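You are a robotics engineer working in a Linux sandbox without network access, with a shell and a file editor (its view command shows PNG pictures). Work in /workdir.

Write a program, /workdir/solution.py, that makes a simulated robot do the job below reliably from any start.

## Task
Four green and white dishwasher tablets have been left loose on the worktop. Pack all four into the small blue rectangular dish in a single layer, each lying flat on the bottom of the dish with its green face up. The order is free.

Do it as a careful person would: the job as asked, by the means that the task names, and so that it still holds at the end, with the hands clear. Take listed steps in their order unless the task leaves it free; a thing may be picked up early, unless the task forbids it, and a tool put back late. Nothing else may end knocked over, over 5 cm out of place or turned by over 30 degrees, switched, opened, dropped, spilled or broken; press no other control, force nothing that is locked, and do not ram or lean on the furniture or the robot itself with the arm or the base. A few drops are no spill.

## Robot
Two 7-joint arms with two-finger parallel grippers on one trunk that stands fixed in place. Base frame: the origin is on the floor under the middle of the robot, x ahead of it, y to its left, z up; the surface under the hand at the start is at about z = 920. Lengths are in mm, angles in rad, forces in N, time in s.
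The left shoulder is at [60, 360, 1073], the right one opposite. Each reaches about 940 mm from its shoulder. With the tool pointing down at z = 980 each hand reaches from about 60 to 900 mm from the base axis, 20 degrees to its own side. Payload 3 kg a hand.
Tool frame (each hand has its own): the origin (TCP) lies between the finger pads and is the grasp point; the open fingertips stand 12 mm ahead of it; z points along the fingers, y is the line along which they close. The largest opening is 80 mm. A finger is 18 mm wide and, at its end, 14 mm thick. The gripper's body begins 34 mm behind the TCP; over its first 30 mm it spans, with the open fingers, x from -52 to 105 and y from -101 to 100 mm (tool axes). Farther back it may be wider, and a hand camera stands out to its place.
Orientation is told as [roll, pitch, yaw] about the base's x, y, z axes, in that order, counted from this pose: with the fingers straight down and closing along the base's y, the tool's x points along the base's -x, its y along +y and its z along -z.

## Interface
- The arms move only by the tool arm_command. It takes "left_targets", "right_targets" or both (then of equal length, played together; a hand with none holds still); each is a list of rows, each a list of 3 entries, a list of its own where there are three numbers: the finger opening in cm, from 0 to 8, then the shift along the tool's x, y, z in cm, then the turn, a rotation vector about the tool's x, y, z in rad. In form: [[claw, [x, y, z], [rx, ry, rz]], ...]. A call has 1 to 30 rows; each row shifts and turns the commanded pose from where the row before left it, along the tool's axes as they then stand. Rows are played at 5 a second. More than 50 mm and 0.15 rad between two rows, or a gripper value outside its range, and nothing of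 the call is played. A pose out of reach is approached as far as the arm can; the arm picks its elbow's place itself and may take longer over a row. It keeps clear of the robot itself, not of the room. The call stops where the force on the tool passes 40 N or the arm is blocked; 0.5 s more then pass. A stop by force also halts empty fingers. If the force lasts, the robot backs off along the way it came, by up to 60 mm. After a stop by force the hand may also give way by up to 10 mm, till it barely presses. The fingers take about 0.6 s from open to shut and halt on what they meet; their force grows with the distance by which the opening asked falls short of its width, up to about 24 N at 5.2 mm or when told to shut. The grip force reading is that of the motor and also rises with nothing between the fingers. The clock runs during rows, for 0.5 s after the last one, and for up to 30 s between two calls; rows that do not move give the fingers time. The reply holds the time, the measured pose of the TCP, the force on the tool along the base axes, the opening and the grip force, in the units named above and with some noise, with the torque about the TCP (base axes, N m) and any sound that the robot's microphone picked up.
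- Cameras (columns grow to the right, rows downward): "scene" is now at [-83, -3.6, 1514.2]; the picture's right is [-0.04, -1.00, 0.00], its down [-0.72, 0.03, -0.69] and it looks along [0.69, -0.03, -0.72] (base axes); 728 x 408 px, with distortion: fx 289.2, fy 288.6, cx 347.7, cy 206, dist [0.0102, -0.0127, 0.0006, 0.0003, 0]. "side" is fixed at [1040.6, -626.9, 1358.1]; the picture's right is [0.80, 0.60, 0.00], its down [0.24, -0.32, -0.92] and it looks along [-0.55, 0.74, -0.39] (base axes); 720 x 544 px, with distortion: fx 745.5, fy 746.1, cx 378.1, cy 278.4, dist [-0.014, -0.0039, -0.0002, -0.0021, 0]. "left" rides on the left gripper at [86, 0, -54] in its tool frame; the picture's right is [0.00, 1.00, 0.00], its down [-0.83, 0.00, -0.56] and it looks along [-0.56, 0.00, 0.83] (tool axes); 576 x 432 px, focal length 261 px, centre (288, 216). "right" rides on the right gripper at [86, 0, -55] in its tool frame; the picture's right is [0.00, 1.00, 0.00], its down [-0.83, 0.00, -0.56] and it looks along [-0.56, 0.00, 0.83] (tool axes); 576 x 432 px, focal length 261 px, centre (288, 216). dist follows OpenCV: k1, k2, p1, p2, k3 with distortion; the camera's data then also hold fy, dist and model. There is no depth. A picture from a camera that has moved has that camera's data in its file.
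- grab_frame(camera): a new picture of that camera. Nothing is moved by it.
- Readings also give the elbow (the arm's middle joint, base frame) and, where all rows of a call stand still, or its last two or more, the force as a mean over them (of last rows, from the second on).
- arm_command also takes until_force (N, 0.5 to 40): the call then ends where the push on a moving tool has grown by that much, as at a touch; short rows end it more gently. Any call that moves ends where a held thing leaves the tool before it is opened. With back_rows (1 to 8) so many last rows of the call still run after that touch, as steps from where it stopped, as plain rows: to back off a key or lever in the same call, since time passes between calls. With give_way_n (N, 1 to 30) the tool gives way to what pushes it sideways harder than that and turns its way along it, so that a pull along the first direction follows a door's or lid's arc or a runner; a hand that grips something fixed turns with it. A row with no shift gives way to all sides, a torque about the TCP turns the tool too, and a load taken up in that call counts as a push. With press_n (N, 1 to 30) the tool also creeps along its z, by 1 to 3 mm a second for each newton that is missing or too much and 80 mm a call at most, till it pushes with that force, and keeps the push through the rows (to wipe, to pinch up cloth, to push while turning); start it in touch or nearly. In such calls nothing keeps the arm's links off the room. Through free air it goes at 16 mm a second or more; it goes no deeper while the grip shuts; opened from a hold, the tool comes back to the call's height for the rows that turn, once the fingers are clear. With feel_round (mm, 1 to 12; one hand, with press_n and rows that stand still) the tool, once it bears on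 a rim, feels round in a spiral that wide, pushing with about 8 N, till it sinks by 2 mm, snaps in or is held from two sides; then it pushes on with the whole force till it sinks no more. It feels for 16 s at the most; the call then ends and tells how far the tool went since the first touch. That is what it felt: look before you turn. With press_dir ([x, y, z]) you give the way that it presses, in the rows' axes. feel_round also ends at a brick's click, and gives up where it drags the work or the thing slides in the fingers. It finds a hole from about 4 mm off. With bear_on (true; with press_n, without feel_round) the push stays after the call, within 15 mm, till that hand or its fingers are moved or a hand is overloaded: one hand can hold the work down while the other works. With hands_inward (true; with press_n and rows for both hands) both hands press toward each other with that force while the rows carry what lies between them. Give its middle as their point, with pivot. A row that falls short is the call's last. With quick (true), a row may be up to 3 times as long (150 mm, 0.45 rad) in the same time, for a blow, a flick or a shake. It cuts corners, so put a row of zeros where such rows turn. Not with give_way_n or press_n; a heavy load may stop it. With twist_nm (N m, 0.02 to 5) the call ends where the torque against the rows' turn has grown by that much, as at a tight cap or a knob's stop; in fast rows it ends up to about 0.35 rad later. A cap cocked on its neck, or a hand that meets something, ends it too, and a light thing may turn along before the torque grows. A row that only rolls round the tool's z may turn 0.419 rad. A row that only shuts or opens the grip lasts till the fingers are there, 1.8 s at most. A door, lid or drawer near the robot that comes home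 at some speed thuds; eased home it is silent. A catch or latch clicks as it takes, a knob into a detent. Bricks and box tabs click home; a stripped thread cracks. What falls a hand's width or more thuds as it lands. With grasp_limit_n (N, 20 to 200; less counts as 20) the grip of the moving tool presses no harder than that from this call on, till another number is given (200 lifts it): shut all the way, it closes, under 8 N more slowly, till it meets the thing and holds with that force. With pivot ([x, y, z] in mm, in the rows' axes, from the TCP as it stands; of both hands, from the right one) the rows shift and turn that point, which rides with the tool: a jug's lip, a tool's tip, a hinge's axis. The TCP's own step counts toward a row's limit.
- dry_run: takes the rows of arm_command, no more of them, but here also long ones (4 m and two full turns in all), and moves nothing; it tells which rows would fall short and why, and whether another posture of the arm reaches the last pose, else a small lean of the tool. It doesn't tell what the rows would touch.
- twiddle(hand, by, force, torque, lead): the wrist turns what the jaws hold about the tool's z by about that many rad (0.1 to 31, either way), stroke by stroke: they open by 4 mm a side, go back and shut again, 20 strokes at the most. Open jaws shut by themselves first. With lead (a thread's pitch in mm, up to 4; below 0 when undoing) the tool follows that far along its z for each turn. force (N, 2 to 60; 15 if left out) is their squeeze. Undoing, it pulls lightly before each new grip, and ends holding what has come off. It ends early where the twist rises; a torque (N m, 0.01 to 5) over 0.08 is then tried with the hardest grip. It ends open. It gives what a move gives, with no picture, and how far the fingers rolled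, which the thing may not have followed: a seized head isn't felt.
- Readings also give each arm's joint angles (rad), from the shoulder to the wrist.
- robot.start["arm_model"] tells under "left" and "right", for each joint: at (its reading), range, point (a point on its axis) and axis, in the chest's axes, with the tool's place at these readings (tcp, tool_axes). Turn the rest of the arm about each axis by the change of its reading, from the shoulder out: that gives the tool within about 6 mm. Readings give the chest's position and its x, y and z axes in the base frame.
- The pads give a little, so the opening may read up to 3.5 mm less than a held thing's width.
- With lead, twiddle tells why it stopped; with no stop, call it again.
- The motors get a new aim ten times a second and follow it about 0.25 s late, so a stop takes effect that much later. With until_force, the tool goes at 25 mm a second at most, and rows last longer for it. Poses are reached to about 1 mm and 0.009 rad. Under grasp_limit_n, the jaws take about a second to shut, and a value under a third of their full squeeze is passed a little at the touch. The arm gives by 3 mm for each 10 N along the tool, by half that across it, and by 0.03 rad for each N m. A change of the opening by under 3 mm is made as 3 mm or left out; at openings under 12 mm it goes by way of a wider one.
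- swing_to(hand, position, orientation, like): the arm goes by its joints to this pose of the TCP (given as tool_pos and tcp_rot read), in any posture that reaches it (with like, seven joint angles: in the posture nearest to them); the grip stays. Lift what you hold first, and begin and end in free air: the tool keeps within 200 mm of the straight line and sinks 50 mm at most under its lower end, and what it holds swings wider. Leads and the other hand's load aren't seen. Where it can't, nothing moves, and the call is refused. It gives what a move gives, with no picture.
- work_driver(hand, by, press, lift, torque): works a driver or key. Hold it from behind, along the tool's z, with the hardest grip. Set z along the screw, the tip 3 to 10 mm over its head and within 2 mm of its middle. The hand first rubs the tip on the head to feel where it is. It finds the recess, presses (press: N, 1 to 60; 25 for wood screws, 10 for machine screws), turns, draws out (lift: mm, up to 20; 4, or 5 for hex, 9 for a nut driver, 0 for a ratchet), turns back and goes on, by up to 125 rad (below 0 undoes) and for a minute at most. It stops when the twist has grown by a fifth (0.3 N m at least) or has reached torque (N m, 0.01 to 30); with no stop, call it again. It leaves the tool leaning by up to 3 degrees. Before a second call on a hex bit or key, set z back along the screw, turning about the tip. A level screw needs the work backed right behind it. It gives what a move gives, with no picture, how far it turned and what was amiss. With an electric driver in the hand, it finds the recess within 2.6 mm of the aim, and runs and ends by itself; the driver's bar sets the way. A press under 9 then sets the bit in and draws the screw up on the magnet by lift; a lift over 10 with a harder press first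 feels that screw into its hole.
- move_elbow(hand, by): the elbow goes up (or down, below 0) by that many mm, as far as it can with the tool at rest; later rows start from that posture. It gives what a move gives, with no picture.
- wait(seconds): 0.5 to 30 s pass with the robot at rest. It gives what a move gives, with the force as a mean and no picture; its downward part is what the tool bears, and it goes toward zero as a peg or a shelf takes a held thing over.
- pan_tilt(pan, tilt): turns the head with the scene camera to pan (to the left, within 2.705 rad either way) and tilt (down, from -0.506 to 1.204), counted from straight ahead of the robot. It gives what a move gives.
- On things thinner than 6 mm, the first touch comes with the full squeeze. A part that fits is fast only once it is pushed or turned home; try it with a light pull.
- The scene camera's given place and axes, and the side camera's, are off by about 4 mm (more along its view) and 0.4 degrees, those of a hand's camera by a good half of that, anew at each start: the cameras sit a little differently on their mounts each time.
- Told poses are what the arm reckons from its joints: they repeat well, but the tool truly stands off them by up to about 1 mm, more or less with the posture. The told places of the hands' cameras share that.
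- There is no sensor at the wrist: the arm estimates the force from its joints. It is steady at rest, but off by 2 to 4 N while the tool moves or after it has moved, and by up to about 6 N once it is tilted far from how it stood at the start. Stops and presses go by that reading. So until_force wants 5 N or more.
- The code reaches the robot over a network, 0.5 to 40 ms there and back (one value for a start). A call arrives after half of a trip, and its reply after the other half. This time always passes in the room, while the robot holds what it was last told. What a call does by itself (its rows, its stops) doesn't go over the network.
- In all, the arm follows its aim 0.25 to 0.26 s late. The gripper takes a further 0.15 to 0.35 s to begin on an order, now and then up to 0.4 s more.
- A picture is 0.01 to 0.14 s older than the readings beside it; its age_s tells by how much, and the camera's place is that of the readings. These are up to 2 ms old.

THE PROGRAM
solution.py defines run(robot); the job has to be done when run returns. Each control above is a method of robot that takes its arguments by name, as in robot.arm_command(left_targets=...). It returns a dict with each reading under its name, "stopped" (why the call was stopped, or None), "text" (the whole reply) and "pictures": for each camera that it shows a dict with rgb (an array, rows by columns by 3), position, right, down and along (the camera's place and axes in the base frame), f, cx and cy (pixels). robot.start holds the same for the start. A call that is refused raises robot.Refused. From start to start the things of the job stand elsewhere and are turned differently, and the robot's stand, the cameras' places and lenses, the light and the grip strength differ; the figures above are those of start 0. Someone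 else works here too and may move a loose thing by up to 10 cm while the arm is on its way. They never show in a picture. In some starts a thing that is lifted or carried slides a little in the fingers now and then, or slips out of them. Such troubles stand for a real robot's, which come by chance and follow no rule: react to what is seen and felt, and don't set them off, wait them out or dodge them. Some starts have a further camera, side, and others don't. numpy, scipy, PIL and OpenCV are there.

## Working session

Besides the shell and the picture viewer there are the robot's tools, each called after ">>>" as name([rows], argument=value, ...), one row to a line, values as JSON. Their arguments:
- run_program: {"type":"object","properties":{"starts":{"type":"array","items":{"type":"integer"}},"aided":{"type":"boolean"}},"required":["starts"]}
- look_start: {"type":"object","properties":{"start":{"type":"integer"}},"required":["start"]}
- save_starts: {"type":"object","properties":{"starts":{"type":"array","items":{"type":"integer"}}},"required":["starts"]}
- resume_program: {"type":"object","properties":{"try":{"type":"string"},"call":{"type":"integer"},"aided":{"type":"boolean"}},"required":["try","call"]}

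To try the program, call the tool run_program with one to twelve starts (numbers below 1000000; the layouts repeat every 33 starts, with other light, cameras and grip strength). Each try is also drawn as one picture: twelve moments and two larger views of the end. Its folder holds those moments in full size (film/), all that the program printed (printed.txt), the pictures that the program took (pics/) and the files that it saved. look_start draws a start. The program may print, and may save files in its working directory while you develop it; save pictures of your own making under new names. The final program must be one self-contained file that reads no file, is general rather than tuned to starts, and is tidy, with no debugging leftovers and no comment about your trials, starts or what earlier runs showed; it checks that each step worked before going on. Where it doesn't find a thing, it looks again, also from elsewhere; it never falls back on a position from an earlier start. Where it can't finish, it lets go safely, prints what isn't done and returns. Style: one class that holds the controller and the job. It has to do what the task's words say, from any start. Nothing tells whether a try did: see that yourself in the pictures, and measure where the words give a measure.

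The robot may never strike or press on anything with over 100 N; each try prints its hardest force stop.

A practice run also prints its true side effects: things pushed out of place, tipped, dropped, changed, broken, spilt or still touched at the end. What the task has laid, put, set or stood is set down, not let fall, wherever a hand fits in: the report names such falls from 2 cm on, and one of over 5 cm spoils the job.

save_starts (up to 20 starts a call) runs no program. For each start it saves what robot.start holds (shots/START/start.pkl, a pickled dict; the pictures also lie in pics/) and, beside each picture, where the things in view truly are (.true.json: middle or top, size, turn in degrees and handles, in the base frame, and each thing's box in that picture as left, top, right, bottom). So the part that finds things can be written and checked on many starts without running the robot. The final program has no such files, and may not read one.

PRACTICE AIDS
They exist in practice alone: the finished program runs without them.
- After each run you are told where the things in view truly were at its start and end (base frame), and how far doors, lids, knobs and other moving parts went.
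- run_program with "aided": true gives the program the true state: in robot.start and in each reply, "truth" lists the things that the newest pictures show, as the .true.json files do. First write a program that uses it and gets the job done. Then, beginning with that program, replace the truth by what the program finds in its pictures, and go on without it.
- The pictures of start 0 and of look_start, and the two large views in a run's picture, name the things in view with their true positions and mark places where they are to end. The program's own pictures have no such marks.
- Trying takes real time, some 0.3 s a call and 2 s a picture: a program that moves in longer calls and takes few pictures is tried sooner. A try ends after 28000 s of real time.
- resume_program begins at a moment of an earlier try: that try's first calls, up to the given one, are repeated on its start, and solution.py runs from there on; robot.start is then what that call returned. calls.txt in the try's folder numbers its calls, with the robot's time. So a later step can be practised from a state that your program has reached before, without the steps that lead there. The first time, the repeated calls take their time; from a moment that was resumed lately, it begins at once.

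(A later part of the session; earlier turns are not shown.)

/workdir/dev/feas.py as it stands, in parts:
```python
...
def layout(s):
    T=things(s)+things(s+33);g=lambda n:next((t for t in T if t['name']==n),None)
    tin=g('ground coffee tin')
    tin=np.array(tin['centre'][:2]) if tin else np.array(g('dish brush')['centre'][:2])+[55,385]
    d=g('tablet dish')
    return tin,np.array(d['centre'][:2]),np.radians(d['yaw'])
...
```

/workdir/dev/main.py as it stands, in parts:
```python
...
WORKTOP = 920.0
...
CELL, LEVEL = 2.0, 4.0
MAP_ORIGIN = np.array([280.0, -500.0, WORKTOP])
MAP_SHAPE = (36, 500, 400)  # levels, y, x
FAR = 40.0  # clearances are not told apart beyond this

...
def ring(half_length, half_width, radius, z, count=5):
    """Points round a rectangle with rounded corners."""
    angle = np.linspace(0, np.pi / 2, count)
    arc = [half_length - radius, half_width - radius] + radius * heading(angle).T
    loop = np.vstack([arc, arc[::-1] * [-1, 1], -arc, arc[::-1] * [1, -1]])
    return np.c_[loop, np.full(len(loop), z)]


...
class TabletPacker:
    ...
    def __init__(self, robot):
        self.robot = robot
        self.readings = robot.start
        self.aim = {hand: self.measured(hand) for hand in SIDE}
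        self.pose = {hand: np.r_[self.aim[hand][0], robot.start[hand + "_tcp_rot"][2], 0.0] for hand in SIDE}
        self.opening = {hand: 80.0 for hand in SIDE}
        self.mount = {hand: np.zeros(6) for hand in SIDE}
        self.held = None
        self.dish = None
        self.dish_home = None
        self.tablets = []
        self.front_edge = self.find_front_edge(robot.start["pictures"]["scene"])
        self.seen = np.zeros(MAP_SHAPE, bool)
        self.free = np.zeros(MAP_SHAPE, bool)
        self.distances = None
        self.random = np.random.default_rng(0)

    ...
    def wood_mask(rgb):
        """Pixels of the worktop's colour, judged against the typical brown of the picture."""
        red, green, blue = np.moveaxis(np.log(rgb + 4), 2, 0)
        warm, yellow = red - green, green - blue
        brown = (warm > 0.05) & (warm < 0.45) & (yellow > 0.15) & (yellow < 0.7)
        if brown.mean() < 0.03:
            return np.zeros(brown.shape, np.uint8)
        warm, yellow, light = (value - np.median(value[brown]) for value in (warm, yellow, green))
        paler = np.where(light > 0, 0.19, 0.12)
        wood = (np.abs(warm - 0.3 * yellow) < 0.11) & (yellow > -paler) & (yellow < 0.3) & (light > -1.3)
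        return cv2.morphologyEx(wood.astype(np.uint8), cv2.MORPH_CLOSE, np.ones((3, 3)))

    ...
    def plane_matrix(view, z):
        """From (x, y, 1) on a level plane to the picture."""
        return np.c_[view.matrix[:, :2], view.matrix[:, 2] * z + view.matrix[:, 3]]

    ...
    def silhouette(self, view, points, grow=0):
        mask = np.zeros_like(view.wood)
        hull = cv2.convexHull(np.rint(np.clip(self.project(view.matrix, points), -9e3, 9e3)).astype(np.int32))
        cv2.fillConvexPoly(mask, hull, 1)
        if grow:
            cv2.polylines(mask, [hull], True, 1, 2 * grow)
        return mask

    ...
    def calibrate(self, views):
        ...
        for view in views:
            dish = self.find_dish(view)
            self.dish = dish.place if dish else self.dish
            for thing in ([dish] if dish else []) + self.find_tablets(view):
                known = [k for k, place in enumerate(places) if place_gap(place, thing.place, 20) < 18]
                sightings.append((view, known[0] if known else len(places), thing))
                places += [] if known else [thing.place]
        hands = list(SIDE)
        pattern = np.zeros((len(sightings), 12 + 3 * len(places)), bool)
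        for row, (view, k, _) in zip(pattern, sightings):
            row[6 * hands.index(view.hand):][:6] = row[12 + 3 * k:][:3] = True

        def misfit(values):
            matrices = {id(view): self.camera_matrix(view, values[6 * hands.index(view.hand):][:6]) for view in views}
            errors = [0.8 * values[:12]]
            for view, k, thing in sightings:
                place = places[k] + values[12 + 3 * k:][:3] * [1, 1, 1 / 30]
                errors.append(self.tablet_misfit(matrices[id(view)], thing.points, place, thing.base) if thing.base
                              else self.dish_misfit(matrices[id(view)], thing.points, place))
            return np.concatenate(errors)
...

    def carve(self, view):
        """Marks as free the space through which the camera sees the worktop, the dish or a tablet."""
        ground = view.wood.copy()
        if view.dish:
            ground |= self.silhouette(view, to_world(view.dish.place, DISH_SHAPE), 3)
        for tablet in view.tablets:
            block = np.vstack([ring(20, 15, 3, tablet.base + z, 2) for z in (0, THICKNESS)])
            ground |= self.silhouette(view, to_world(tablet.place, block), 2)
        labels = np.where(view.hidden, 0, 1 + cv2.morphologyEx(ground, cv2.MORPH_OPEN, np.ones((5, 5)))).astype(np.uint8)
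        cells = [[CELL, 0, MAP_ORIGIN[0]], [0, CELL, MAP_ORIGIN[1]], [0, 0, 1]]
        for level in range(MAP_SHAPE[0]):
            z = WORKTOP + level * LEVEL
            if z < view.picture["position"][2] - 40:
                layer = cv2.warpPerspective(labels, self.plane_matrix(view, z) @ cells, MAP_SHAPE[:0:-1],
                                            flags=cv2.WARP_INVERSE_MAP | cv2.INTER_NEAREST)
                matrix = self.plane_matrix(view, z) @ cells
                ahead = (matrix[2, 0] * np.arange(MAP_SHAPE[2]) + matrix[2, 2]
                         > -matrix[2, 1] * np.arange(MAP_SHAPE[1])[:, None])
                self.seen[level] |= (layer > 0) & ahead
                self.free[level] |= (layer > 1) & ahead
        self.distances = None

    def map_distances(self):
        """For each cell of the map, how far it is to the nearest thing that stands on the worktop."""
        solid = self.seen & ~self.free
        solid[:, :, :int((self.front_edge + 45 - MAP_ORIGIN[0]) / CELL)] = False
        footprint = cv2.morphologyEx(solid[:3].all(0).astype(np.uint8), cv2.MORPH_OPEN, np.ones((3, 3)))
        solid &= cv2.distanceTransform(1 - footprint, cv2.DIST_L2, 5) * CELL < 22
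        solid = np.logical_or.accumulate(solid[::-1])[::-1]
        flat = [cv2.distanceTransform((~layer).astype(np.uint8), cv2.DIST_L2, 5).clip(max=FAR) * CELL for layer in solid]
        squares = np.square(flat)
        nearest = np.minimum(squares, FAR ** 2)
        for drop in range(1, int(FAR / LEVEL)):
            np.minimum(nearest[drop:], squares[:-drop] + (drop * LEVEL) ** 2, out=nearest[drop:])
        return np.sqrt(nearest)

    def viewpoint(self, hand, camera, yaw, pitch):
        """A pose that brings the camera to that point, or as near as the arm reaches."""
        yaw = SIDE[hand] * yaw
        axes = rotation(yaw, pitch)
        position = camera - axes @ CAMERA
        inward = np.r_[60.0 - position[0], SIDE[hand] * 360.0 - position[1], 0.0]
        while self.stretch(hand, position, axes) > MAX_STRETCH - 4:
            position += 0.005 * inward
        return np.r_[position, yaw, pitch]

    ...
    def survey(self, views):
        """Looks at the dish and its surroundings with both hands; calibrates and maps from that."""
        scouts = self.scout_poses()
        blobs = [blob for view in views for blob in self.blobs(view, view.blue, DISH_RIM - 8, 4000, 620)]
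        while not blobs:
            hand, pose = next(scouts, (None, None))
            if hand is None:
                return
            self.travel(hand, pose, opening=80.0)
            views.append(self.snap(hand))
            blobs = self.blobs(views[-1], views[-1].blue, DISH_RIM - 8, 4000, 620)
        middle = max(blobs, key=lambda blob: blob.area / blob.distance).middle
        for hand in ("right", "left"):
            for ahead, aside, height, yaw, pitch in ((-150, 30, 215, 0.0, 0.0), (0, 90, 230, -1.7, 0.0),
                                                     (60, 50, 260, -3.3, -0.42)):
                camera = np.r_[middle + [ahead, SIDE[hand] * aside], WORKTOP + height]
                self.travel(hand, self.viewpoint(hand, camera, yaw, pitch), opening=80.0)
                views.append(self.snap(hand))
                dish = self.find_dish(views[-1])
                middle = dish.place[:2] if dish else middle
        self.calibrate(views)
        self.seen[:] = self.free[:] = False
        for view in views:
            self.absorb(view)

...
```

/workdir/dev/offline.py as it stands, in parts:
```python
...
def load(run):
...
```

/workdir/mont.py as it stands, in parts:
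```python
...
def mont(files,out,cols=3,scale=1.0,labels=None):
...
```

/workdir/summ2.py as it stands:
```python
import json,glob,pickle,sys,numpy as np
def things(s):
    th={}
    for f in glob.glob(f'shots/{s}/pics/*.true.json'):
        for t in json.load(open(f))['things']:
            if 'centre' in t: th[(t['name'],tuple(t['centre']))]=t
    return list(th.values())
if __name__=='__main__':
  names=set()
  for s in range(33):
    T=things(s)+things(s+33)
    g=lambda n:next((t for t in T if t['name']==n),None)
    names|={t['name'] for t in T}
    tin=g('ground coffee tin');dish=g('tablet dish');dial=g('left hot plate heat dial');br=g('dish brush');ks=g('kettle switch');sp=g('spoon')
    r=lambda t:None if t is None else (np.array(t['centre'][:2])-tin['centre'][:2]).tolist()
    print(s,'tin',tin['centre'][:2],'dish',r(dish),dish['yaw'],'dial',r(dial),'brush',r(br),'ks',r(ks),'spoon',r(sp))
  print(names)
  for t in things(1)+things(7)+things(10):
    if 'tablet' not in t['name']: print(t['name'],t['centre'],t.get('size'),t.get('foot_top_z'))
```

```bash
cd /workdir; sed -n 780,1089p dev/main.py; cat dev/offline.py; cat mont.py
```

```text
            gaps = np.array([box_gap(boxes[j][0], box) for k in range(count) for j in range(k) for box in boxes[k]])
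            cost = choices[order, 5].sum() + risk(gaps).sum()
            if cost < best.cost:
                best = Record(cost=cost, margin=np.r_[gaps, choices[order, 4]].min(), slots=choices[order].astype(float))
        return best

    def grasps(self, tablet, span, pitches=PITCHES):
        """The ways to take a tablet across that span, the best first."""
        others = [other for other in self.tablets if other is not tablet]
        closing = tablet.place[2] + (np.pi / 2 if span == WIDTH else 0)
        found = []
        for hand, yaw, pitch, cost in self.holds(tablet.place[None, :2], tablet.base, closing, self.dish, others, pitches):
            if not np.isfinite(cost[0]):
                continue
            position = np.r_[tablet.place[:2], tablet.base] + self.grip_offset(pitch, yaw)
            pose = np.r_[position, self.wrist_yaw(hand, position, yaw)[0], pitch]
            for play in (7.0, 4.5, 2.5):
                points = position + self.fingers(span + 2 * play) @ rotation(yaw, pitch).T
                gap = self.clearance(points, self.dish, others)
                if gap > 1:
                    found.append(Record(tablet=tablet, hand=hand, pose=pose, span=span, opening=span + 2 * play,
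                                        cost=cost[0] + risk(gap) + risk(play)))
        return sorted(found, key=lambda grasp: grasp.cost)

    def put_pose(self, hand, spot, base, yaw, pitch):
        position = np.r_[spot, base] + self.grip_offset(pitch, yaw)
        return np.r_[position, self.wrist_yaw(hand, position, yaw)[0], pitch]

    def plan_transfer(self, slot):
        """The best grasp of a loose tablet that also serves to set it into the slot, and that pose."""
        spot = to_world(self.dish, slot[:2])
        best = (np.inf, None, None)
        grasps = [self.grasps(tablet, slot[3]) for tablet in self.loose()]
        for hand, yaw, pitch, cost in self.holds(spot[None], DISH_FLOOR, self.dish[2] + slot[2], self.dish, self.tablets):
            goal = self.put_pose(hand, spot, DISH_FLOOR, yaw, pitch)
            for options in grasps:
                either_hand = len({grasp.hand for grasp in options}) > 1
                for grasp in options:
                    effort = (0.002 * abs(goal[3] - grasp.pose[3]) + 0.004 * either_hand
                              + 0.002 * np.linalg.norm(self.pose[hand][:3] - grasp.pose[:3]) / 100
                              + 0.02 * max(-SIDE[hand] * grasp.pose[1], 0) / 100)
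                    if (grasp.hand, grasp.pose[4]) == (hand, pitch) and cost[0] + grasp.cost + effort < best[0]:
                        best = (cost[0] + grasp.cost + effort, grasp, goal)
        return best[1:]

    def spare_spot(self, near):
        """A roomy spot on the worktop that both hands reach."""
        spots = np.array(list(product(self.front_edge + np.arange(70, 300, 15), np.arange(-150, 151, 15))))
        around = np.vstack([ring(r, r, r, WORKTOP + 8, 4) for r in (12, 28)] + [ring(80, 80, 80, WORKTOP + 55, 6)])
        room = self.clearance(np.c_[spots, np.zeros(len(spots))][:, None] + around, self.dish, self.tablets)
        if self.dish is not None:
            room = np.minimum(room, ring_distance(to_local(self.dish, spots), *DISH_OUTSIDE) - 70)
        far = np.hypot(spots[:, 0] - 60, np.abs(spots[:, 1]) + 360)
        cost = risk(room, 8.0) + np.maximum(far - 720, 0) / 100 + np.linalg.norm(spots - near, axis=1) / 5000
        return spots[cost.argmin()]

    def plan_dish_shift(self):
        """A place close to where the dish was found at which the hand gets at all of it."""
        outline = np.vstack([box_edges((-62, -42, WORKTOP + 14), (62, 42, WORKTOP + 15), 12)])
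        least = min(self.clearance(to_world(self.dish, outline)), 8) - 1
        options = []
        for angle, turn in product(np.radians(np.arange(130, 271, 20)), (0, -DISH_TURN, DISH_TURN)):
            goal = self.dish_home + np.r_[DISH_SHIFT * heading(angle), turn]
            goal[2] = self.dish[2] + half_turn(goal[2] - self.dish[2])
            way = np.linspace(self.dish, goal, 5)
            if self.clearance(np.array([to_world(place, outline) for place in way])).min() < least:
                continue
            blocking = [tablet for tablet in self.loose() if min(
                box_gap((*place[:2], *heading(place[2]), *DISH_OUTSIDE[:2]),
                        (*tablet.place[:2], *heading(tablet.place[2]), LENGTH / 2, WIDTH / 2)) for place in way) < 4]
            pinch = self.plan_pinch(way, [tablet for tablet in self.tablets if all(tablet is not b for b in blocking)])
            if pinch:
                packing = self.plan_packing(goal, [], step=4.0, turns=12, tries=25)
                options.append(Record(goal=goal, pinch=pinch, blocking=blocking, margin=packing.margin,
                                      cost=packing.cost + pinch.cost + 0.05 * len(blocking) + 0.1 * abs(turn)))
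        return min(options, key=lambda option: option.cost, default=None)

    def plan_pinch(self, way, tablets):
        """Where to hold the dish's wall so as to slide it along these places."""
        walls = [(u, side * 43.5, np.pi / 2) for side in (-1, 1) for u in (-38, 0, 38)]
        walls += [(side * 63.5, v, 0.0) for side in (-1, 1) for v in (-18, 18)]
        loose = [tablet for tablet in tablets if tablet.base == WORKTOP]
        best = None
        for (u, v, closing), flip, pitch, hand in product(walls, (-1, 1), PITCHES, SIDE):
            yaws = way[:, 2] + closing + flip * np.pi / 2
            positions = np.array([np.r_[to_world(place, (u, v)), DISH_RIM - 15] + self.grip_offset(pitch, yaw)
                                  for place, yaw in zip(way, yaws)])
            if not all(self.reaches(hand, position, yaw, pitch) for position, yaw in zip(positions, yaws)):
                continue
            yaws += self.wrist_yaw(hand, positions[0], yaws[0])[0] - yaws[0]
            shape = np.vstack([BODY, self.fingers(18.0)])
            points = np.array([position + shape @ rotation(yaw, pitch).T for position, yaw in zip(positions, yaws)])
            gap = min(self.clearance(points, None, loose).min(), self.clearance(points[0], None, tablets),
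                      self.clearance(points[0, :len(BODY)], way[0]))
            cost = risk(gap, 3.0) + 0.1 * pitch ** 2
            if gap >= MIN_CLEARANCE and (best is None or cost < best.cost):
                best = Record(hand=hand, cost=cost, poses=np.c_[positions, yaws, np.full(len(way), pitch)])
        return best

    # ------------------------------------------------------------------ handling

    @staticmethod
    def above(pose, by=HOVER):
        return pose + [0, 0, by, 0, 0]

    def pick(self, grasp):
        """Takes a tablet after a last close look at it. True if it is in the hand."""
        hand = grasp.hand
        if not self.travel(hand, self.above(grasp.pose), opening=grasp.opening):
            return False
        view = self.look(hand)
        tablet = next((tablet for tablet in view.tablets if place_gap(tablet.place, grasp.tablet.place, 20) < 8), None)
        options = self.grasps(tablet, grasp.span, (grasp.pose[4],)) if tablet else []
        grasp = next((new for new in options if new.hand == hand and abs(new.pose[3] - grasp.pose[3]) < 0.5), None)
        if grasp is None:
            return False
        self.opening[hand] = grasp.opening
        if self.lower(hand, grasp.pose) and -4.5 < self.grip(hand, grasp.span - 8) - grasp.span < 2:
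            position, axes = self.measured(hand)
            block = box_edges((-LENGTH / 2, -WIDTH / 2, tablet.base), (LENGTH / 2, WIDTH / 2, tablet.base + THICKNESS), 18)
            square = np.r_[tablet.place[:2], grasp.pose[3] + (0 if grasp.span == WIDTH else np.pi / 2)]
            self.held = Record(hand=hand, span=grasp.span, pitch=grasp.pose[4], slide=np.zeros(3),
                               corners=(to_world(square, block) - position) @ axes,
                               green=(to_world(square, GREEN_SHAPE) + [0, 0, tablet.base] - position) @ axes)
            self.tablets = [other for other in self.tablets if other is not tablet]
            self.held.seat = self.find_held(self.snap(hand))
            if self.held.seat is not None and np.abs(self.held.seat * [1, 1, 20]).max() < 5:
                return True
            self.held = None
        self.grip(hand, grasp.opening)
        self.move(hand, self.above(grasp.pose), step=20.0)
        self.look(hand)
        return False

    def find_held(self, view):
        """How the held tablet has slid: along the tool's x and z, and round its y. None if it is gone."""
        position, axes = view.tool
        middle = self.held.corners.mean(0)
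        expected = self.silhouette(view, position + self.held.green @ axes.T)
        count, labels = cv2.connectedComponents(view.green)
        overlap = np.bincount(labels[expected > 0], minlength=count + 1)[1:]
        if overlap.max() < 0.2 * expected.sum():
            return None
        patch = (labels == overlap.argmax() + 1).astype(np.uint8)
        contour = max(cv2.findContours(patch, cv2.RETR_EXTERNAL, cv2.CHAIN_APPROX_NONE)[0], key=len)[:, 0]
        points = self.edge_points(contour, view.greenness, np.zeros_like(patch))

        def misfit(values):
            turned = Rotation.from_rotvec([0, values[2], 0]).apply(self.held.green - middle)
            shape = position + (turned + middle + [values[0], values[3], values[1]]) @ axes.T
            return np.r_[hull_distance(points, self.project(view.matrix, shape)), 0.3 * values[:2], 6 * values[2]]

        return self.fit(misfit, np.zeros(4), (1, 1, 1 / 20, 1)).values[:3]

    def still_held(self):
        return self.readings[self.held.hand + "_grip_width"] > self.held.span - 5.5

    def lose_held(self):
        hand, self.held = self.held.hand, None
        self.grip(hand, 50.0)
        self.look(hand)

    def carry(self, goal):
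        """Brings the held tablet over the goal and looks. The view, or None if the tablet was lost."""
        hand = self.held.hand
        over = np.r_[goal[:2], DISH_RIM + 10 + self.grip_offset(goal[4], 0)[2], goal[3:]]
        for _ in range(3):
            if self.travel(hand, over) or not self.still_held():
                break
        if not self.still_held():
            self.lose_held()
            return None
        view = self.look(hand)
        seat = self.find_held(view)
        self.held.slide = np.zeros(3) if seat is None else seat - self.held.seat
        return view

    def set_down(self, spot, base, yaw):
        """Lowers the held tablet onto the spot and lets go. False if it met something on the way."""
        held = self.held
        axes = rotation(yaw, held.pitch)
        middle = held.corners.mean(0)
        corners = Rotation.from_rotvec([0, held.slide[2], 0]).apply(held.corners - middle)
        corners = (corners + [middle[0] + held.slide[0], 0, middle[2] + held.slide[1]]) @ axes.T
        height = max(0.3 - corners[:, 2].min(), self.grip_offset(held.pitch, yaw)[2] - TIP_GAP + 0.5)
        goal = np.r_[spot - corners.mean(0)[:2], base + height, yaw, held.pitch]
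        self.lower(held.hand, goal)
        if self.still_held() and self.pose[held.hand][2] > goal[2] + 5:
            self.move(held.hand, self.above(goal, 34), step=20.0)
            return False
        self.grip(held.hand, held.span + 2 * RELEASE_GAP)
        self.held = None
        self.tablets.append(Record(place=np.r_[spot, yaw + (0 if held.span == WIDTH else np.pi / 2)], base=base))
        self.move(held.hand, self.above(np.r_[self.pose[held.hand][:2], goal[2:]]), step=15.0)
        self.grip(held.hand, 80.0)
        self.look(held.hand)
        return True

    def put_aside(self):
        """Sets the held tablet down on a free spot of the worktop."""
        for _ in range(3):
            hand, pitch = self.held.hand, self.held.pitch
            spot = self.spare_spot(self.pose[hand][:2])
            yaws = np.linspace(-np.pi, np.pi, 12, endpoint=False)
            goals = [self.put_pose(hand, spot, WORKTOP, yaw, pitch) for yaw in yaws]
            goal = min(goals, key=lambda goal: 0.01 * abs(goal[3] - self.pose[hand][3])
                       + 10 * (not self.reaches(hand, goal[:3], *goal[3:]))
                       + risk(self.clearance(goal[:3] + BODY @ rotation(*goal[3:]).T, self.dish, self.tablets), 3.0))
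            if self.carry(goal) is None:
                return
            free = self.clearance(ring(24, 24, 24, WORKTOP + 8) + [*spot, 0], self.dish, self.tablets) > 5
            if free and self.base_at(spot) == WORKTOP and self.set_down(spot, WORKTOP, goal[3]):
                return

    def pack(self, grasp, slot, goal):
        """Takes one tablet into its slot, or aside if things have changed on the way."""
        dish = self.dish
        if not self.pick(grasp):
            return
        goal[3] += self.dish[2] - dish[2]
        if place_gap(dish, self.dish, 60) < 8:
            view = self.carry(np.r_[to_world(self.dish, slot[:2]), goal[2:]] + np.r_[
                self.grip_offset(goal[4], goal[3])[:2], 0, 0, 0])
            if view is None:
                return
            closing = self.dish[2] + slot[2]
            yaw = goal[3] + half_turn(closing - np.pi / 2 - goal[3])
            steady = np.abs(self.held.slide * [1, 1, 20]).max() < 4
            if view.dish and place_gap(dish, self.dish, 60) < 8 and steady and self.slot_free(slot):
                if self.set_down(to_world(self.dish, slot[:2]), DISH_FLOOR, yaw):
                    return
        self.put_aside()

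    def slot_free(self, slot):
        return all(box_gap((*to_local(self.dish, tablet.place), *heading(tablet.place[2] - self.dish[2]),
                            LENGTH / 2, WIDTH / 2), box) > 0 for tablet in self.packed() for box in self.slot_boxes(slot))

    def relocate(self, tablets):
        """Moves one of these tablets to a free spot, from where any grasp is open."""
        grasps = [grasp for tablet in tablets for span in (WIDTH, LENGTH) for grasp in self.grasps(tablet, span)]
        if not grasps:
            return False
        if self.pick(min(grasps, key=lambda grasp: grasp.cost)):
            self.put_aside()
        return True

    def shift_dish(self, shift):
        """Slides the dish by its wall."""
        hand, poses, dish = shift.pinch.hand, shift.pinch.poses, self.dish
        self.travel(hand, self.above(poses[0]), opening=80.0)
        self.look(hand)
        if place_gap(dish, self.dish, 60) > 5:
            return
        self.grip(hand, 18.0)
        if self.lower(hand, poses[0]) and self.grip(hand, 0.0) < 6:
            if self.move(hand, *poses[1:], step=5.0, until_force=12.0):
                self.move_dish(shift.goal)
        self.grip(hand, 14.0)
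        self.rise(hand, HOVER)
        self.grip(hand, 80.0)
        self.look(hand)

    # ------------------------------------------------------------------ the job

    def step(self):
        """Does the next thing towards a packed dish. False if nothing more can be done."""
        packing = self.plan_packing(self.dish, self.tablets)
        if packing.margin < (MIN_MARGIN if self.packed() else GOOD_MARGIN):
            shift = self.plan_dish_shift()
            if shift and shift.margin > packing.margin and place_gap(shift.goal, self.dish, 60) > 8:
                if shift.blocking:
                    return self.relocate(shift.blocking)
                self.shift_dish(shift)
                return True
        if packing.margin < 0:
            return False
        grasp, goal = self.plan_transfer(packing.slots[0])
        if grasp is None:
            return self.relocate(self.loose())
        self.pack(grasp, packing.slots[0], goal)
        return True

    def inspect(self):
        """Looks down into the dish. True if it shows all tablets lying flat, green side up."""
        hand = "left" if self.dish[1] > 0 else "right"
        self.travel(hand, self.viewpoint(hand, np.r_[self.dish[:2] + [10, 0], WORKTOP + 230], -3.3, -0.42), opening=80.0)
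        view = self.look(hand)
        return sum(tablet.base == DISH_FLOOR for tablet in view.tablets) == COUNT

    def run(self):
        self.survey([self.make_view(hand, self.robot.start["pictures"][hand]) for hand in SIDE])
        done = False
        for _ in range(MAX_STEPS):
            self.search()
            if self.dish is None:
                break
            if not self.loose():
                done = self.inspect()
                if done or not self.loose():
                    break
            elif not self.step():
                break
        for hand in SIDE:
            self.park(hand)
        print("All four tablets lie in the dish." if done else
              f"Not done: {len(self.packed())} of {COUNT} tablets are known to lie in the dish.")


def run(robot):
    TabletPacker(robot).run()
import sys;sys.path.insert(0,'.');sys.path.insert(0,'dev')
import pickle,glob,time,numpy as np,cv2
import main as M
from types import SimpleNamespace as NS
np.set_printoptions(precision=1,suppress=True,linewidth=200)
def load(run):
    st=pickle.load(open(run+'/start.pkl','rb'))
    P=M.TabletPacker(NS(start=st))
    views=[P.make_view(h,st['pictures'][h]) for h in M.SIDE];truth={}
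    for f in sorted(glob.glob(run+'/snap*.pkl')):
        r=pickle.load(open(f,'rb'));(h,c),=r['pictures'].items();P.readings=r['st'];views.append(P.make_view(h,c))
        for t in r.get('truth',[]):
            if 'tablet' in t['name'] and 'centre' in t: truth[tuple(t['centre'])]=t
    return P,views,list(truth.values())
def err(place,truth):
    t=min(truth,key=lambda t:np.hypot(*(place[:2]-t['centre'][:2])))
    return np.r_[place[:2]-t['centre'][:2],np.degrees(M.half_turn(place[2]-np.radians(t['yaw'])))]
def mapimg(P):
    P.clearance(np.zeros((1,3)))
    H=(P.distances<0.1).sum(0)
    im=cv2.applyColorMap((H*7).astype(np.uint8),cv2.COLORMAP_TURBO);im[H==0]=255;im[(H==0)&~P.seen[0]]=200
    px=lambda q:np.rint((q[:,:2]-M.MAP_ORIGIN[:2])/M.CELL).astype(np.int32)
    if P.dish is not None: cv2.polylines(im,[px(M.to_world(P.dish,M.ring(*M.DISH_OUTSIDE,0)))],True,(255,0,0))
    for t in P.tablets: cv2.polylines(im,[px(M.to_world(t.place,M.ring(17.5,12.5,1,0)))],True,(0,160,0))
    return im,px
if __name__=='__main__':
    from mont import mont
    from feas import layout
    ims=[]
    for run in sys.argv[1:]:
        P,views,truth=load(run);t=time.time()
        P.calibrate(views);print(run,'edge',P.front_edge,'mount',P.mount,round(time.time()-t,1));t=time.time()
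        for v in views:
            P.absorb(v)
            print('  ',v.hand,'dish',(err(v.dish.place,truth),round(v.dish.spread,2)) if v.dish else None,[err(x.place,truth) for x in v.tablets])
        print('absorb',time.time()-t);t=time.time()
        im,px=mapimg(P);print('dist',time.time()-t);t=time.time()
        tin=layout(int(run.split('start')[1])%33)[0]
        cv2.polylines(im,[px(M.ring(45.5,45.5,45.5,0,8)+[*tin,0]),px(M.ring(135,230,1,0)+[tin[0]+180,tin[1]-360,0])],True,(255,0,255))
        ims.append(np.rot90(im[::-1],1).copy())
        p=P.plan_packing(P.dish,P.tablets);print('plan',p.margin,p.cost,time.time()-t);t=time.time()
        if p.margin<3.5:
            s=P.plan_dish_shift();print('shift',s and (s.goal-P.dish,s.margin,s.cost,s.pinch.hand,s.pinch.poses[0],len(s.blocking)),time.time()-t)
    mont(ims,'/tmp/a.png',2,1.7)
import sys,cv2,numpy as np
def mont(files,out,cols=3,scale=1.0,labels=None):
    ims=[cv2.imread(f) if isinstance(f,str) else f for f in files]
    ims=[cv2.resize(i,None,fx=scale,fy=scale,interpolation=cv2.INTER_AREA if scale<1 else cv2.INTER_CUBIC) for i in ims]
    h=max(i.shape[0] for i in ims);w=max(i.shape[1] for i in ims)
    rows=(len(ims)+cols-1)//cols
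    M=np.zeros((rows*h,cols*w,3),np.uint8)
    for k,i in enumerate(ims):
        r,c=divmod(k,cols);M[r*h:r*h+i.shape[0],c*w:c*w+i.shape[1]]=i
        if labels: cv2.putText(M,str(labels[k]),(c*w+5,r*h+18),0,0.6,(0,255,255),2)
    cv2.imwrite(out,M)
```

```bash
cd /workdir; cat > dev/masks.py <<'EOF'
import sys;sys.path.insert(0,'.');sys.path.insert(0,'dev')
from offline import *
from mont import mont
P,views,truth=load(sys.argv[1])
ims=[]
for v in views:
    im=v.picture['rgb'][...,::-1].copy()
    c=cv2.findContours(v.wood,cv2.RETR_LIST,cv2.CHAIN_APPROX_NONE)[0]
    cv2.drawContours(im,c,-1,(255,0,255),1)
    ims.append(im)
mont(ims,'/tmp/a.png',3,1.0)
EOF
python3 dev/masks.py runs/004_start4
```

```text
(no output)
```

View /tmp/a.png

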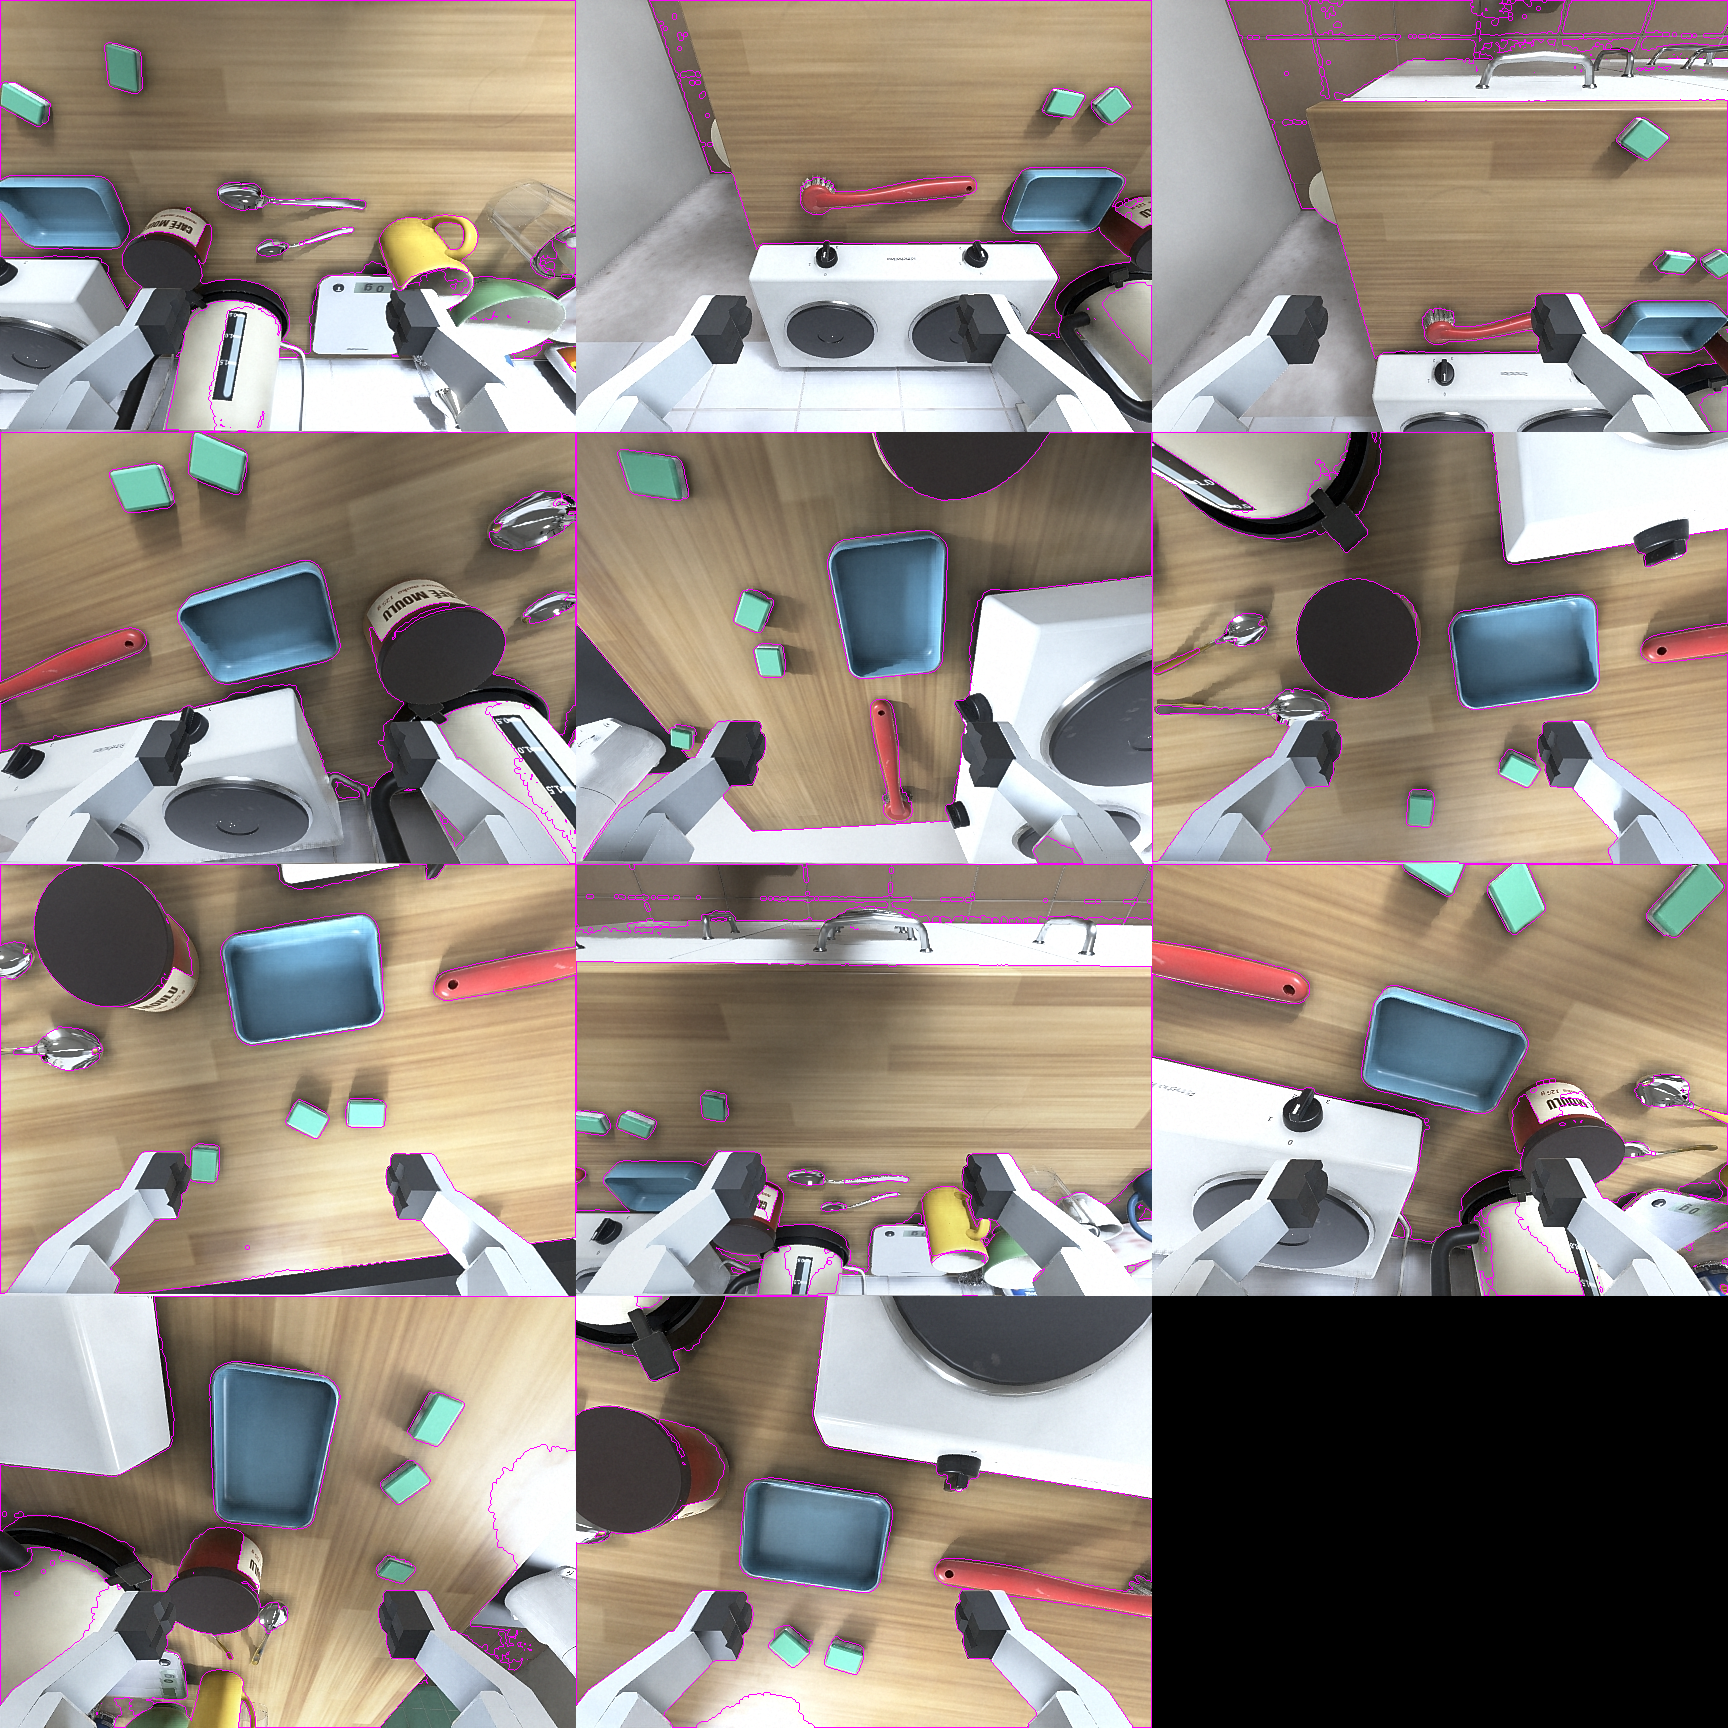

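```bash
cd /workdir; cat > dev/colors.py <<'EOF'
import sys;sys.path.insert(0,'.');sys.path.insert(0,'dev')
from offline import *
from feas import layout
from mont import mont
np.set_printoptions(precision=2,suppress=True,linewidth=200)
for run in sys.argv[1:]:
    P,views,truth=load(run)
    tin=layout(int(run.split('start')[1])%33)[0]
    for v in views:
        rgb=cv2.GaussianBlur(v.picture['rgb'].astype(np.float32),(0,0),0.8)
        red, green, blue = np.moveaxis(np.log(rgb + 4), 2, 0)
        warm, yellow = red - green, green - blue
        brown = (warm > 0.05) & (warm < 0.45) & (yellow > 0.15) & (yellow < 0.7)
        med=[np.median(x[brown]) for x in (warm,yellow,green)]
        warm, yellow, light = (value - np.median(value[brown]) for value in (warm, yellow, green))
        T=P.silhouette(v,np.vstack([M.ring(41,41,41,z,8)+[*tin,0] for z in (925,990)]))>0
        K=P.silhouette(v,np.vstack([M.ring(55,55,55,z,8)+[tin[0]+185,tin[1]+58,0] for z in (950,1050)]))>0
        W=P.silhouette(v,M.ring(110,300,1,920)+[tin[0]-220,tin[1]-100,0])>0
        w=(v.wood>0)&(v.hidden==0)
        q=lambda m:(int(m.sum()),np.percentile(yellow[m],[2,50,98]),np.percentile((warm-0.3*yellow)[m],[2,50,98])) if m.sum()>30 else None
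        print(run[-7:],v.hand[0],np.array(med),'\n   tin',q(T&w),'\n   ket',q(K&w),'\n   wood',q(W&w&~T))
EOF
python3 dev/colors.py runs/004_start4 runs/004_start13 | grep -v None | head -90
```

```text
_start4 l [0.12 0.22 4.92] 
   tin (1373, array([-0.14, -0.12,  0.02]), array([-0.07, -0.04,  0.09])) 
   ket (2369, array([-0.19, -0.17, -0.15]), array([-0.09, -0.08, -0.07])) 
   wood (49785, array([-0.02,  0.  ,  0.04]), array([-0.01,  0.01,  0.04]))
_start4 r [0.15 0.24 4.94] 
   tin (576, array([-0.15, -0.12, -0.03]), array([-0.09, -0.06,  0.09])) 
   ket (2121, array([-0.18, -0.17, -0.15]), array([-0.1 , -0.08, -0.07])) 
   wood (37868, array([-0.03, -0.  ,  0.03]), array([-0.03, -0.01,  0.03]))
_start4 r [0.15 0.24 4.89] 
   ket (119, array([-0.19, -0.18, -0.17]), array([-0.1 , -0.09, -0.08])) 
   wood (29728, array([-0.05, -0.  ,  0.02]), array([-0.03, -0.01,  0.03]))
_start4 l [0.13 0.22 4.78] 
   tin (3026, array([-0.13, -0.11,  0.06]), array([-0.08, -0.05,  0.1 ])) 
   ket (2519, array([-0.19, -0.18, -0.16]), array([-0.09, -0.09, -0.08])) 
   wood (51825, array([-0.02,  0.01,  0.05]), array([-0.03,  0.01,  0.04]))
_start4 l [0.12 0.21 4.9 ] 
   tin (121, array([-0.12, -0.1 , -0.08]), array([-0.04, -0.02,  0.02])) 
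   wood (58975, array([-0.06,  0.  ,  0.05]), array([-0.02,  0.  ,  0.04]))
_start4 l [0.12 0.22 4.97] 
   tin (104, array([-0.12, -0.09, -0.03]), array([0.02, 0.07, 0.11])) 
   ket (5909, array([-0.16, -0.14, -0.11]), array([-0.08, -0.07, -0.06])) 
   wood (36249, array([-0.09, -0.01,  0.05]), array([-0.02,  0.  ,  0.03]))
_start4 l [0.12 0.23 5.13] 
   tin (1605, array([-0.15, -0.12,  0.02]), array([-0.08, -0.04,  0.12])) 
   wood (79855, array([-0.11, -0.  ,  0.05]), array([-0.06, -0.01,  0.04]))
_start4 l [0.12 0.22 4.94] 
   tin (238, array([-0.19, -0.17,  0.02]), array([-0.09, -0.07,  0.1 ])) 
   ket (700, array([-0.19, -0.18, -0.16]), array([-0.09, -0.09, -0.08])) 
   wood (44065, array([-0.03,  0.  ,  0.04]), array([-0.02,  0.  ,  0.05]))
_start4 r [0.15 0.23 4.98] 
   tin (1563, array([-0.2 , -0.14,  0.05]), array([-0.1 , -0.07,  0.09])) 
   ket (3758, array([-0.19, -0.16, -0.13]), array([-0.1 , -0.09, -0.07])) 
   wood (50100, array([-0.03,  0.01,  0.04]), array([-0.03,  0.  ,  0.03]))
_start4 r [0.13 0.22 4.97] 
   tin (1077, array([-0.18, -0.12,  0.05]), array([-0.08, -0.05,  0.11])) 
   ket (8970, array([-0.19, -0.14, -0.1 ]), array([-0.09, -0.07, -0.06])) 
   wood (54439, array([-0.18, -0.03,  0.05]), array([-0.07, -0.01,  0.04]))
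_start4 r [0.14 0.24 4.98] 
   tin (1592, array([-0.14, -0.05,  0.04]), array([-0.08,  0.03,  0.11])) 
   wood (30982, array([-0.17, -0.02,  0.04]), array([-0.08, -0.01,  0.03]))
start13 l [0.25 0.32 4.98] 
   tin (913, array([-0.15, -0.12,  0.02]), array([-0.12, -0.06,  0.13])) 
   ket (1535, array([-0.17, -0.14, -0.13]), array([-0.08, -0.07, -0.06])) 
   wood (48867, array([-0.02,  0.02,  0.04]), array([-0.02,  0.  ,  0.05]))
start13 r [0.25 0.34 4.97] 
   ket (139, array([-0.12, -0.11, -0.1 ]), array([-0.06, -0.05, -0.05])) 
   wood (43777, array([-0.04,  0.  ,  0.04]), array([-0.08, -0.01,  0.03]))
start13 r [0.25 0.27 4.83] 
   tin (54, array([-0.06,  0.05,  0.08]), array([-0.03,  0.03,  0.1 ])) 
   ket (83, array([-0.12, -0.08, -0.08]), array([-0.09, -0.08, -0.07])) 
   wood (19231, array([0.03, 0.07, 0.09]), array([-0.05, -0.02,  0.03]))
start13 l [0.25 0.33 5.07] 
   tin (1134, array([-0.17, -0.09,  0.04]), array([-0.11,  0.03,  0.11])) 
   ket (5470, array([-0.18, -0.16, -0.15]), array([-0.09, -0.07, -0.06])) 
   wood (47449, array([-0.02,  0.01,  0.05]), array([-0.06,  0.01,  0.04]))
start13 l [0.24 0.32 5.06] 
   tin (63, array([-0.2 , -0.13, -0.1 ]), array([-0.12, -0.05,  0.04])) 
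   wood (55612, array([-0.12, -0.01,  0.05]), array([-0.11, -0.02,  0.03]))
start13 l [0.25 0.33 5.01] 
   tin (303, array([-0.12, -0.07, -0.  ]), array([0.03, 0.08, 0.12])) 
   ket (295, array([-0.17, -0.16, -0.14]), array([-0.11, -0.11, -0.1 ])) 
   wood (30454, array([-0.13, -0.04,  0.05]), array([-0.11, -0.01,  0.03]))
start13 l [0.25 0.33 5.04] 
   tin (723, array([-0.18, -0.08,  0.04]), array([-0.11,  0.06,  0.11])) 
   wood (78046, array([-0.14, -0.01,  0.05]), array([-0.09, -0.01,  0.04]))
start13 l [0.25 0.32 5.01] 
   tin (1402, array([-0.14, -0.11,  0.01]), array([-0.1 , -0.05,  0.08])) 
   ket (726, array([-0.16, -0.14, -0.12]), array([-0.08, -0.07, -0.06])) 
   wood (40112, array([-0.01,  0.01,  0.05]), array([-0.02,  0.  ,  0.05]))
start13 r [0.25 0.34 4.95] 
   tin (1560, array([-0.15, -0.12,  0.04]), array([-0.11, -0.06,  0.1 ])) 
   ket (2557, array([-0.16, -0.15, -0.12]), array([-0.08, -0.06, -0.05])) 
   wood (74462, array([-0.04,  0.  ,  0.05]), array([-0.06,  0.  ,  0.04]))
start13 r [0.22 0.31 4.97] 
   tin (1100, array([-0.12, -0.08, -0.  ]), array([-0.1 , -0.05,  0.09])) 
   ket (6267, array([-0.13, -0.11, -0.08]), array([-0.06, -0.05, -0.03])) 
   wood (72394, array([-0.15, -0.02,  0.05]), array([-0.09, -0.02,  0.05]))
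start13 r [0.25 0.34 4.84] 
   tin (1263, array([-0.12, -0.06,  0.07]), array([-0.08, -0.  ,  0.11])) 
   wood (27520, array([-0.15, -0.02,  0.03]), array([-0.11, -0.02,  0.03]))
```

```bash
cd /workdir; python3 - <<'EOF'
import re
s=open('dev/main.py').read()
s=s.replace('''        paler = np.where(light > 0, 0.19, 0.12)
        wood = (np.abs(warm - 0.3 * yellow) < 0.11) & (yellow > -paler) & (yellow < 0.3) & (light > -1.3)
''','''        wood = (np.abs(warm - 0.3 * yellow) < 0.09) & (yellow > -0.08) & (yellow < 0.3) & (light > -1.3)
''')
old=s[s.index("        cells = [[CELL, 0, MAP_ORIGIN[0]]"):s.index("    def viewpoint(")]
new='''        cells = [[CELL, 0, MAP_ORIGIN[0]], [0, CELL, MAP_ORIGIN[1]], [0, 0, 1]]
        rows, columns = np.ogrid[:MAP_SHAPE[1], :MAP_SHAPE[2]]
        camera = view.picture["position"] - MAP_ORIGIN
        for level in range(min(MAP_SHAPE[0], int((camera[2] - 40) / LEVEL))):
            matrix = self.plane_matrix(view, WORKTOP + level * LEVEL) @ cells
            layer = cv2.warpPerspective(labels, matrix, MAP_SHAPE[:0:-1], flags=cv2.WARP_INVERSE_MAP | cv2.INTER_NEAREST)
            layer[matrix[2, 0] * columns + matrix[2, 2] < -matrix[2, 1] * rows] = 0
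            self.seen[level] |= layer > 0
            self.free[level] |= layer > 1
            if level == 0:
                slant = np.hypot(columns * CELL - camera[0], rows * CELL - camera[1]) / camera[2]
                steeper = (layer > 0) & (slant < self.slant)
                self.slant[steeper], self.covered[steeper] = slant[steeper], layer[steeper] == 1
        self.distances = None

    def map_distances(self):
        """For each cell of the map, how far it is to the nearest thing that stands on the worktop."""
        solid = self.seen & ~self.free
        solid[:, :, :int((self.front_edge + 45 - MAP_ORIGIN[0]) / CELL)] = False
        solid[OVERHANG:] = np.logical_and.accumulate(solid[OVERHANG:])
        footprint = cv2.morphologyEx(solid[:3].all(0).astype(np.uint8), cv2.MORPH_OPEN, np.ones((3, 3)))
        solid &= self.covered | (cv2.distanceTransform(1 - footprint, cv2.DIST_L2, 5) * CELL < 22)
        solid = np.logical_or.accumulate(solid[::-1])[::-1]
        flat = [cv2.distanceTransform((~layer).astype(np.uint8), cv2.DIST_L2, 5).clip(max=FAR) * CELL for layer in solid]
        squares = np.square(flat)
        nearest = np.minimum(squares, FAR ** 2)
        for drop in range(1, int(FAR / LEVEL)):
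            np.minimum(nearest[drop:], squares[:-drop] + (drop * LEVEL) ** 2, out=nearest[drop:])
        return np.sqrt(nearest)

'''
s=s.replace(old,new)
s=s.replace('''FAR = 40.0  #''','''OVERHANG = 18  # nothing begins in mid-air above this level
FAR = 40.0  #''')
s=s.replace('''        self.seen = np.zeros(MAP_SHAPE, bool)
        self.free = np.zeros(MAP_SHAPE, bool)
        self.distances = None
        self.random''','''        self.clear_map()
        self.random''')
s=s.replace('''        self.seen[:] = self.free[:] = False
''','''        self.clear_map()
''')
s=s.replace('''    def carve(self, view):''','''    def clear_map(self):
        self.seen = np.zeros(MAP_SHAPE, bool)
        self.free = np.zeros(MAP_SHAPE, bool)
        self.covered = np.zeros(MAP_SHAPE[1:], bool)  # as seen from most nearly above
        self.slant = np.full(MAP_SHAPE[1:], np.inf)
        self.distances = None

    def carve(self, view):''')
s=s.replace('''        pattern = np.zeros((len(sightings), 12 + 3 * len(places)), bool)
        for row, (view, k, _) in zip(pattern, sightings):
            row[6 * hands.index(view.hand):][:6] = row[12 + 3 * k:][:3] = True
''','')
open('dev/main.py','w').write(s)
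EOF
python3 dev/offline.py runs/004_start* | grep -v "^   "
```

```text
runs/004_start0 edge 460.0 mount {'left': array([-1.4, -1.7,  1.2,  0.1, -0.4, -2.8]), 'right': array([-0. , -0.3, -5.9, -0.4,  2.4, -0.1])} 2.7
absorb 1.9801228046417236
dist 0.23440909385681152
plan -2.5319471 11.054783 0.3484928607940674
shift (array([-22. , -32.6,   0.3]), np.float32(4.5), np.float32(0.39310855), 'right', array([819.2, -30.8, 950.1,   0. ,   0.4]), 0) 1.739393711090088
runs/004_start13 edge 420.0 mount {'left': array([-0. ,  0.3, -2.9,  0. ,  1.2,  0.9]), 'right': array([-0.2,  3.9, -0.5,  0.6,  0.6, -1.2])} 2.5
absorb 1.7079894542694092
dist 0.13351678848266602
plan 1.839746 1.3710734 0.66483473777771
shift (array([-36.8,  -5.7,  -0. ]), np.float32(5.86106), np.float32(0.14297259), 'left', array([733. ,   7.4, 947.5,  -0.3,   0. ]), 0) 3.821531295776367
runs/004_start4 edge 370.0 mount {'left': array([-0.3,  1. , -0.6, -0.7,  0.3,  1.9]), 'right': array([ 3.4, -0.3,  3.6, -2. , -1. , -3.9])} 2.4
absorb 1.613673448562622
dist 0.10890364646911621
plan 4.5 0.4129821 0.7411582469940186
runs/004_start7 edge 430.0 mount {'left': array([-2.8, -0.7, -0.8,  0.2, -0.8, -2.6]), 'right': array([-0.9, -0.1, -1.5, -1.1,  0.3, -2.7])} 2.0
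absorb 1.6193039417266846
dist 0.1093142032623291
plan 1.8247461 2.0140738 0.6195929050445557
shift (array([-34.3,   5.9,   0.3]), np.float32(5.86106), np.float32(0.1988187), 'left', array([761.8,  20.9, 947.5,  -0.1,   0. ]), 0) 2.7581615447998047
```

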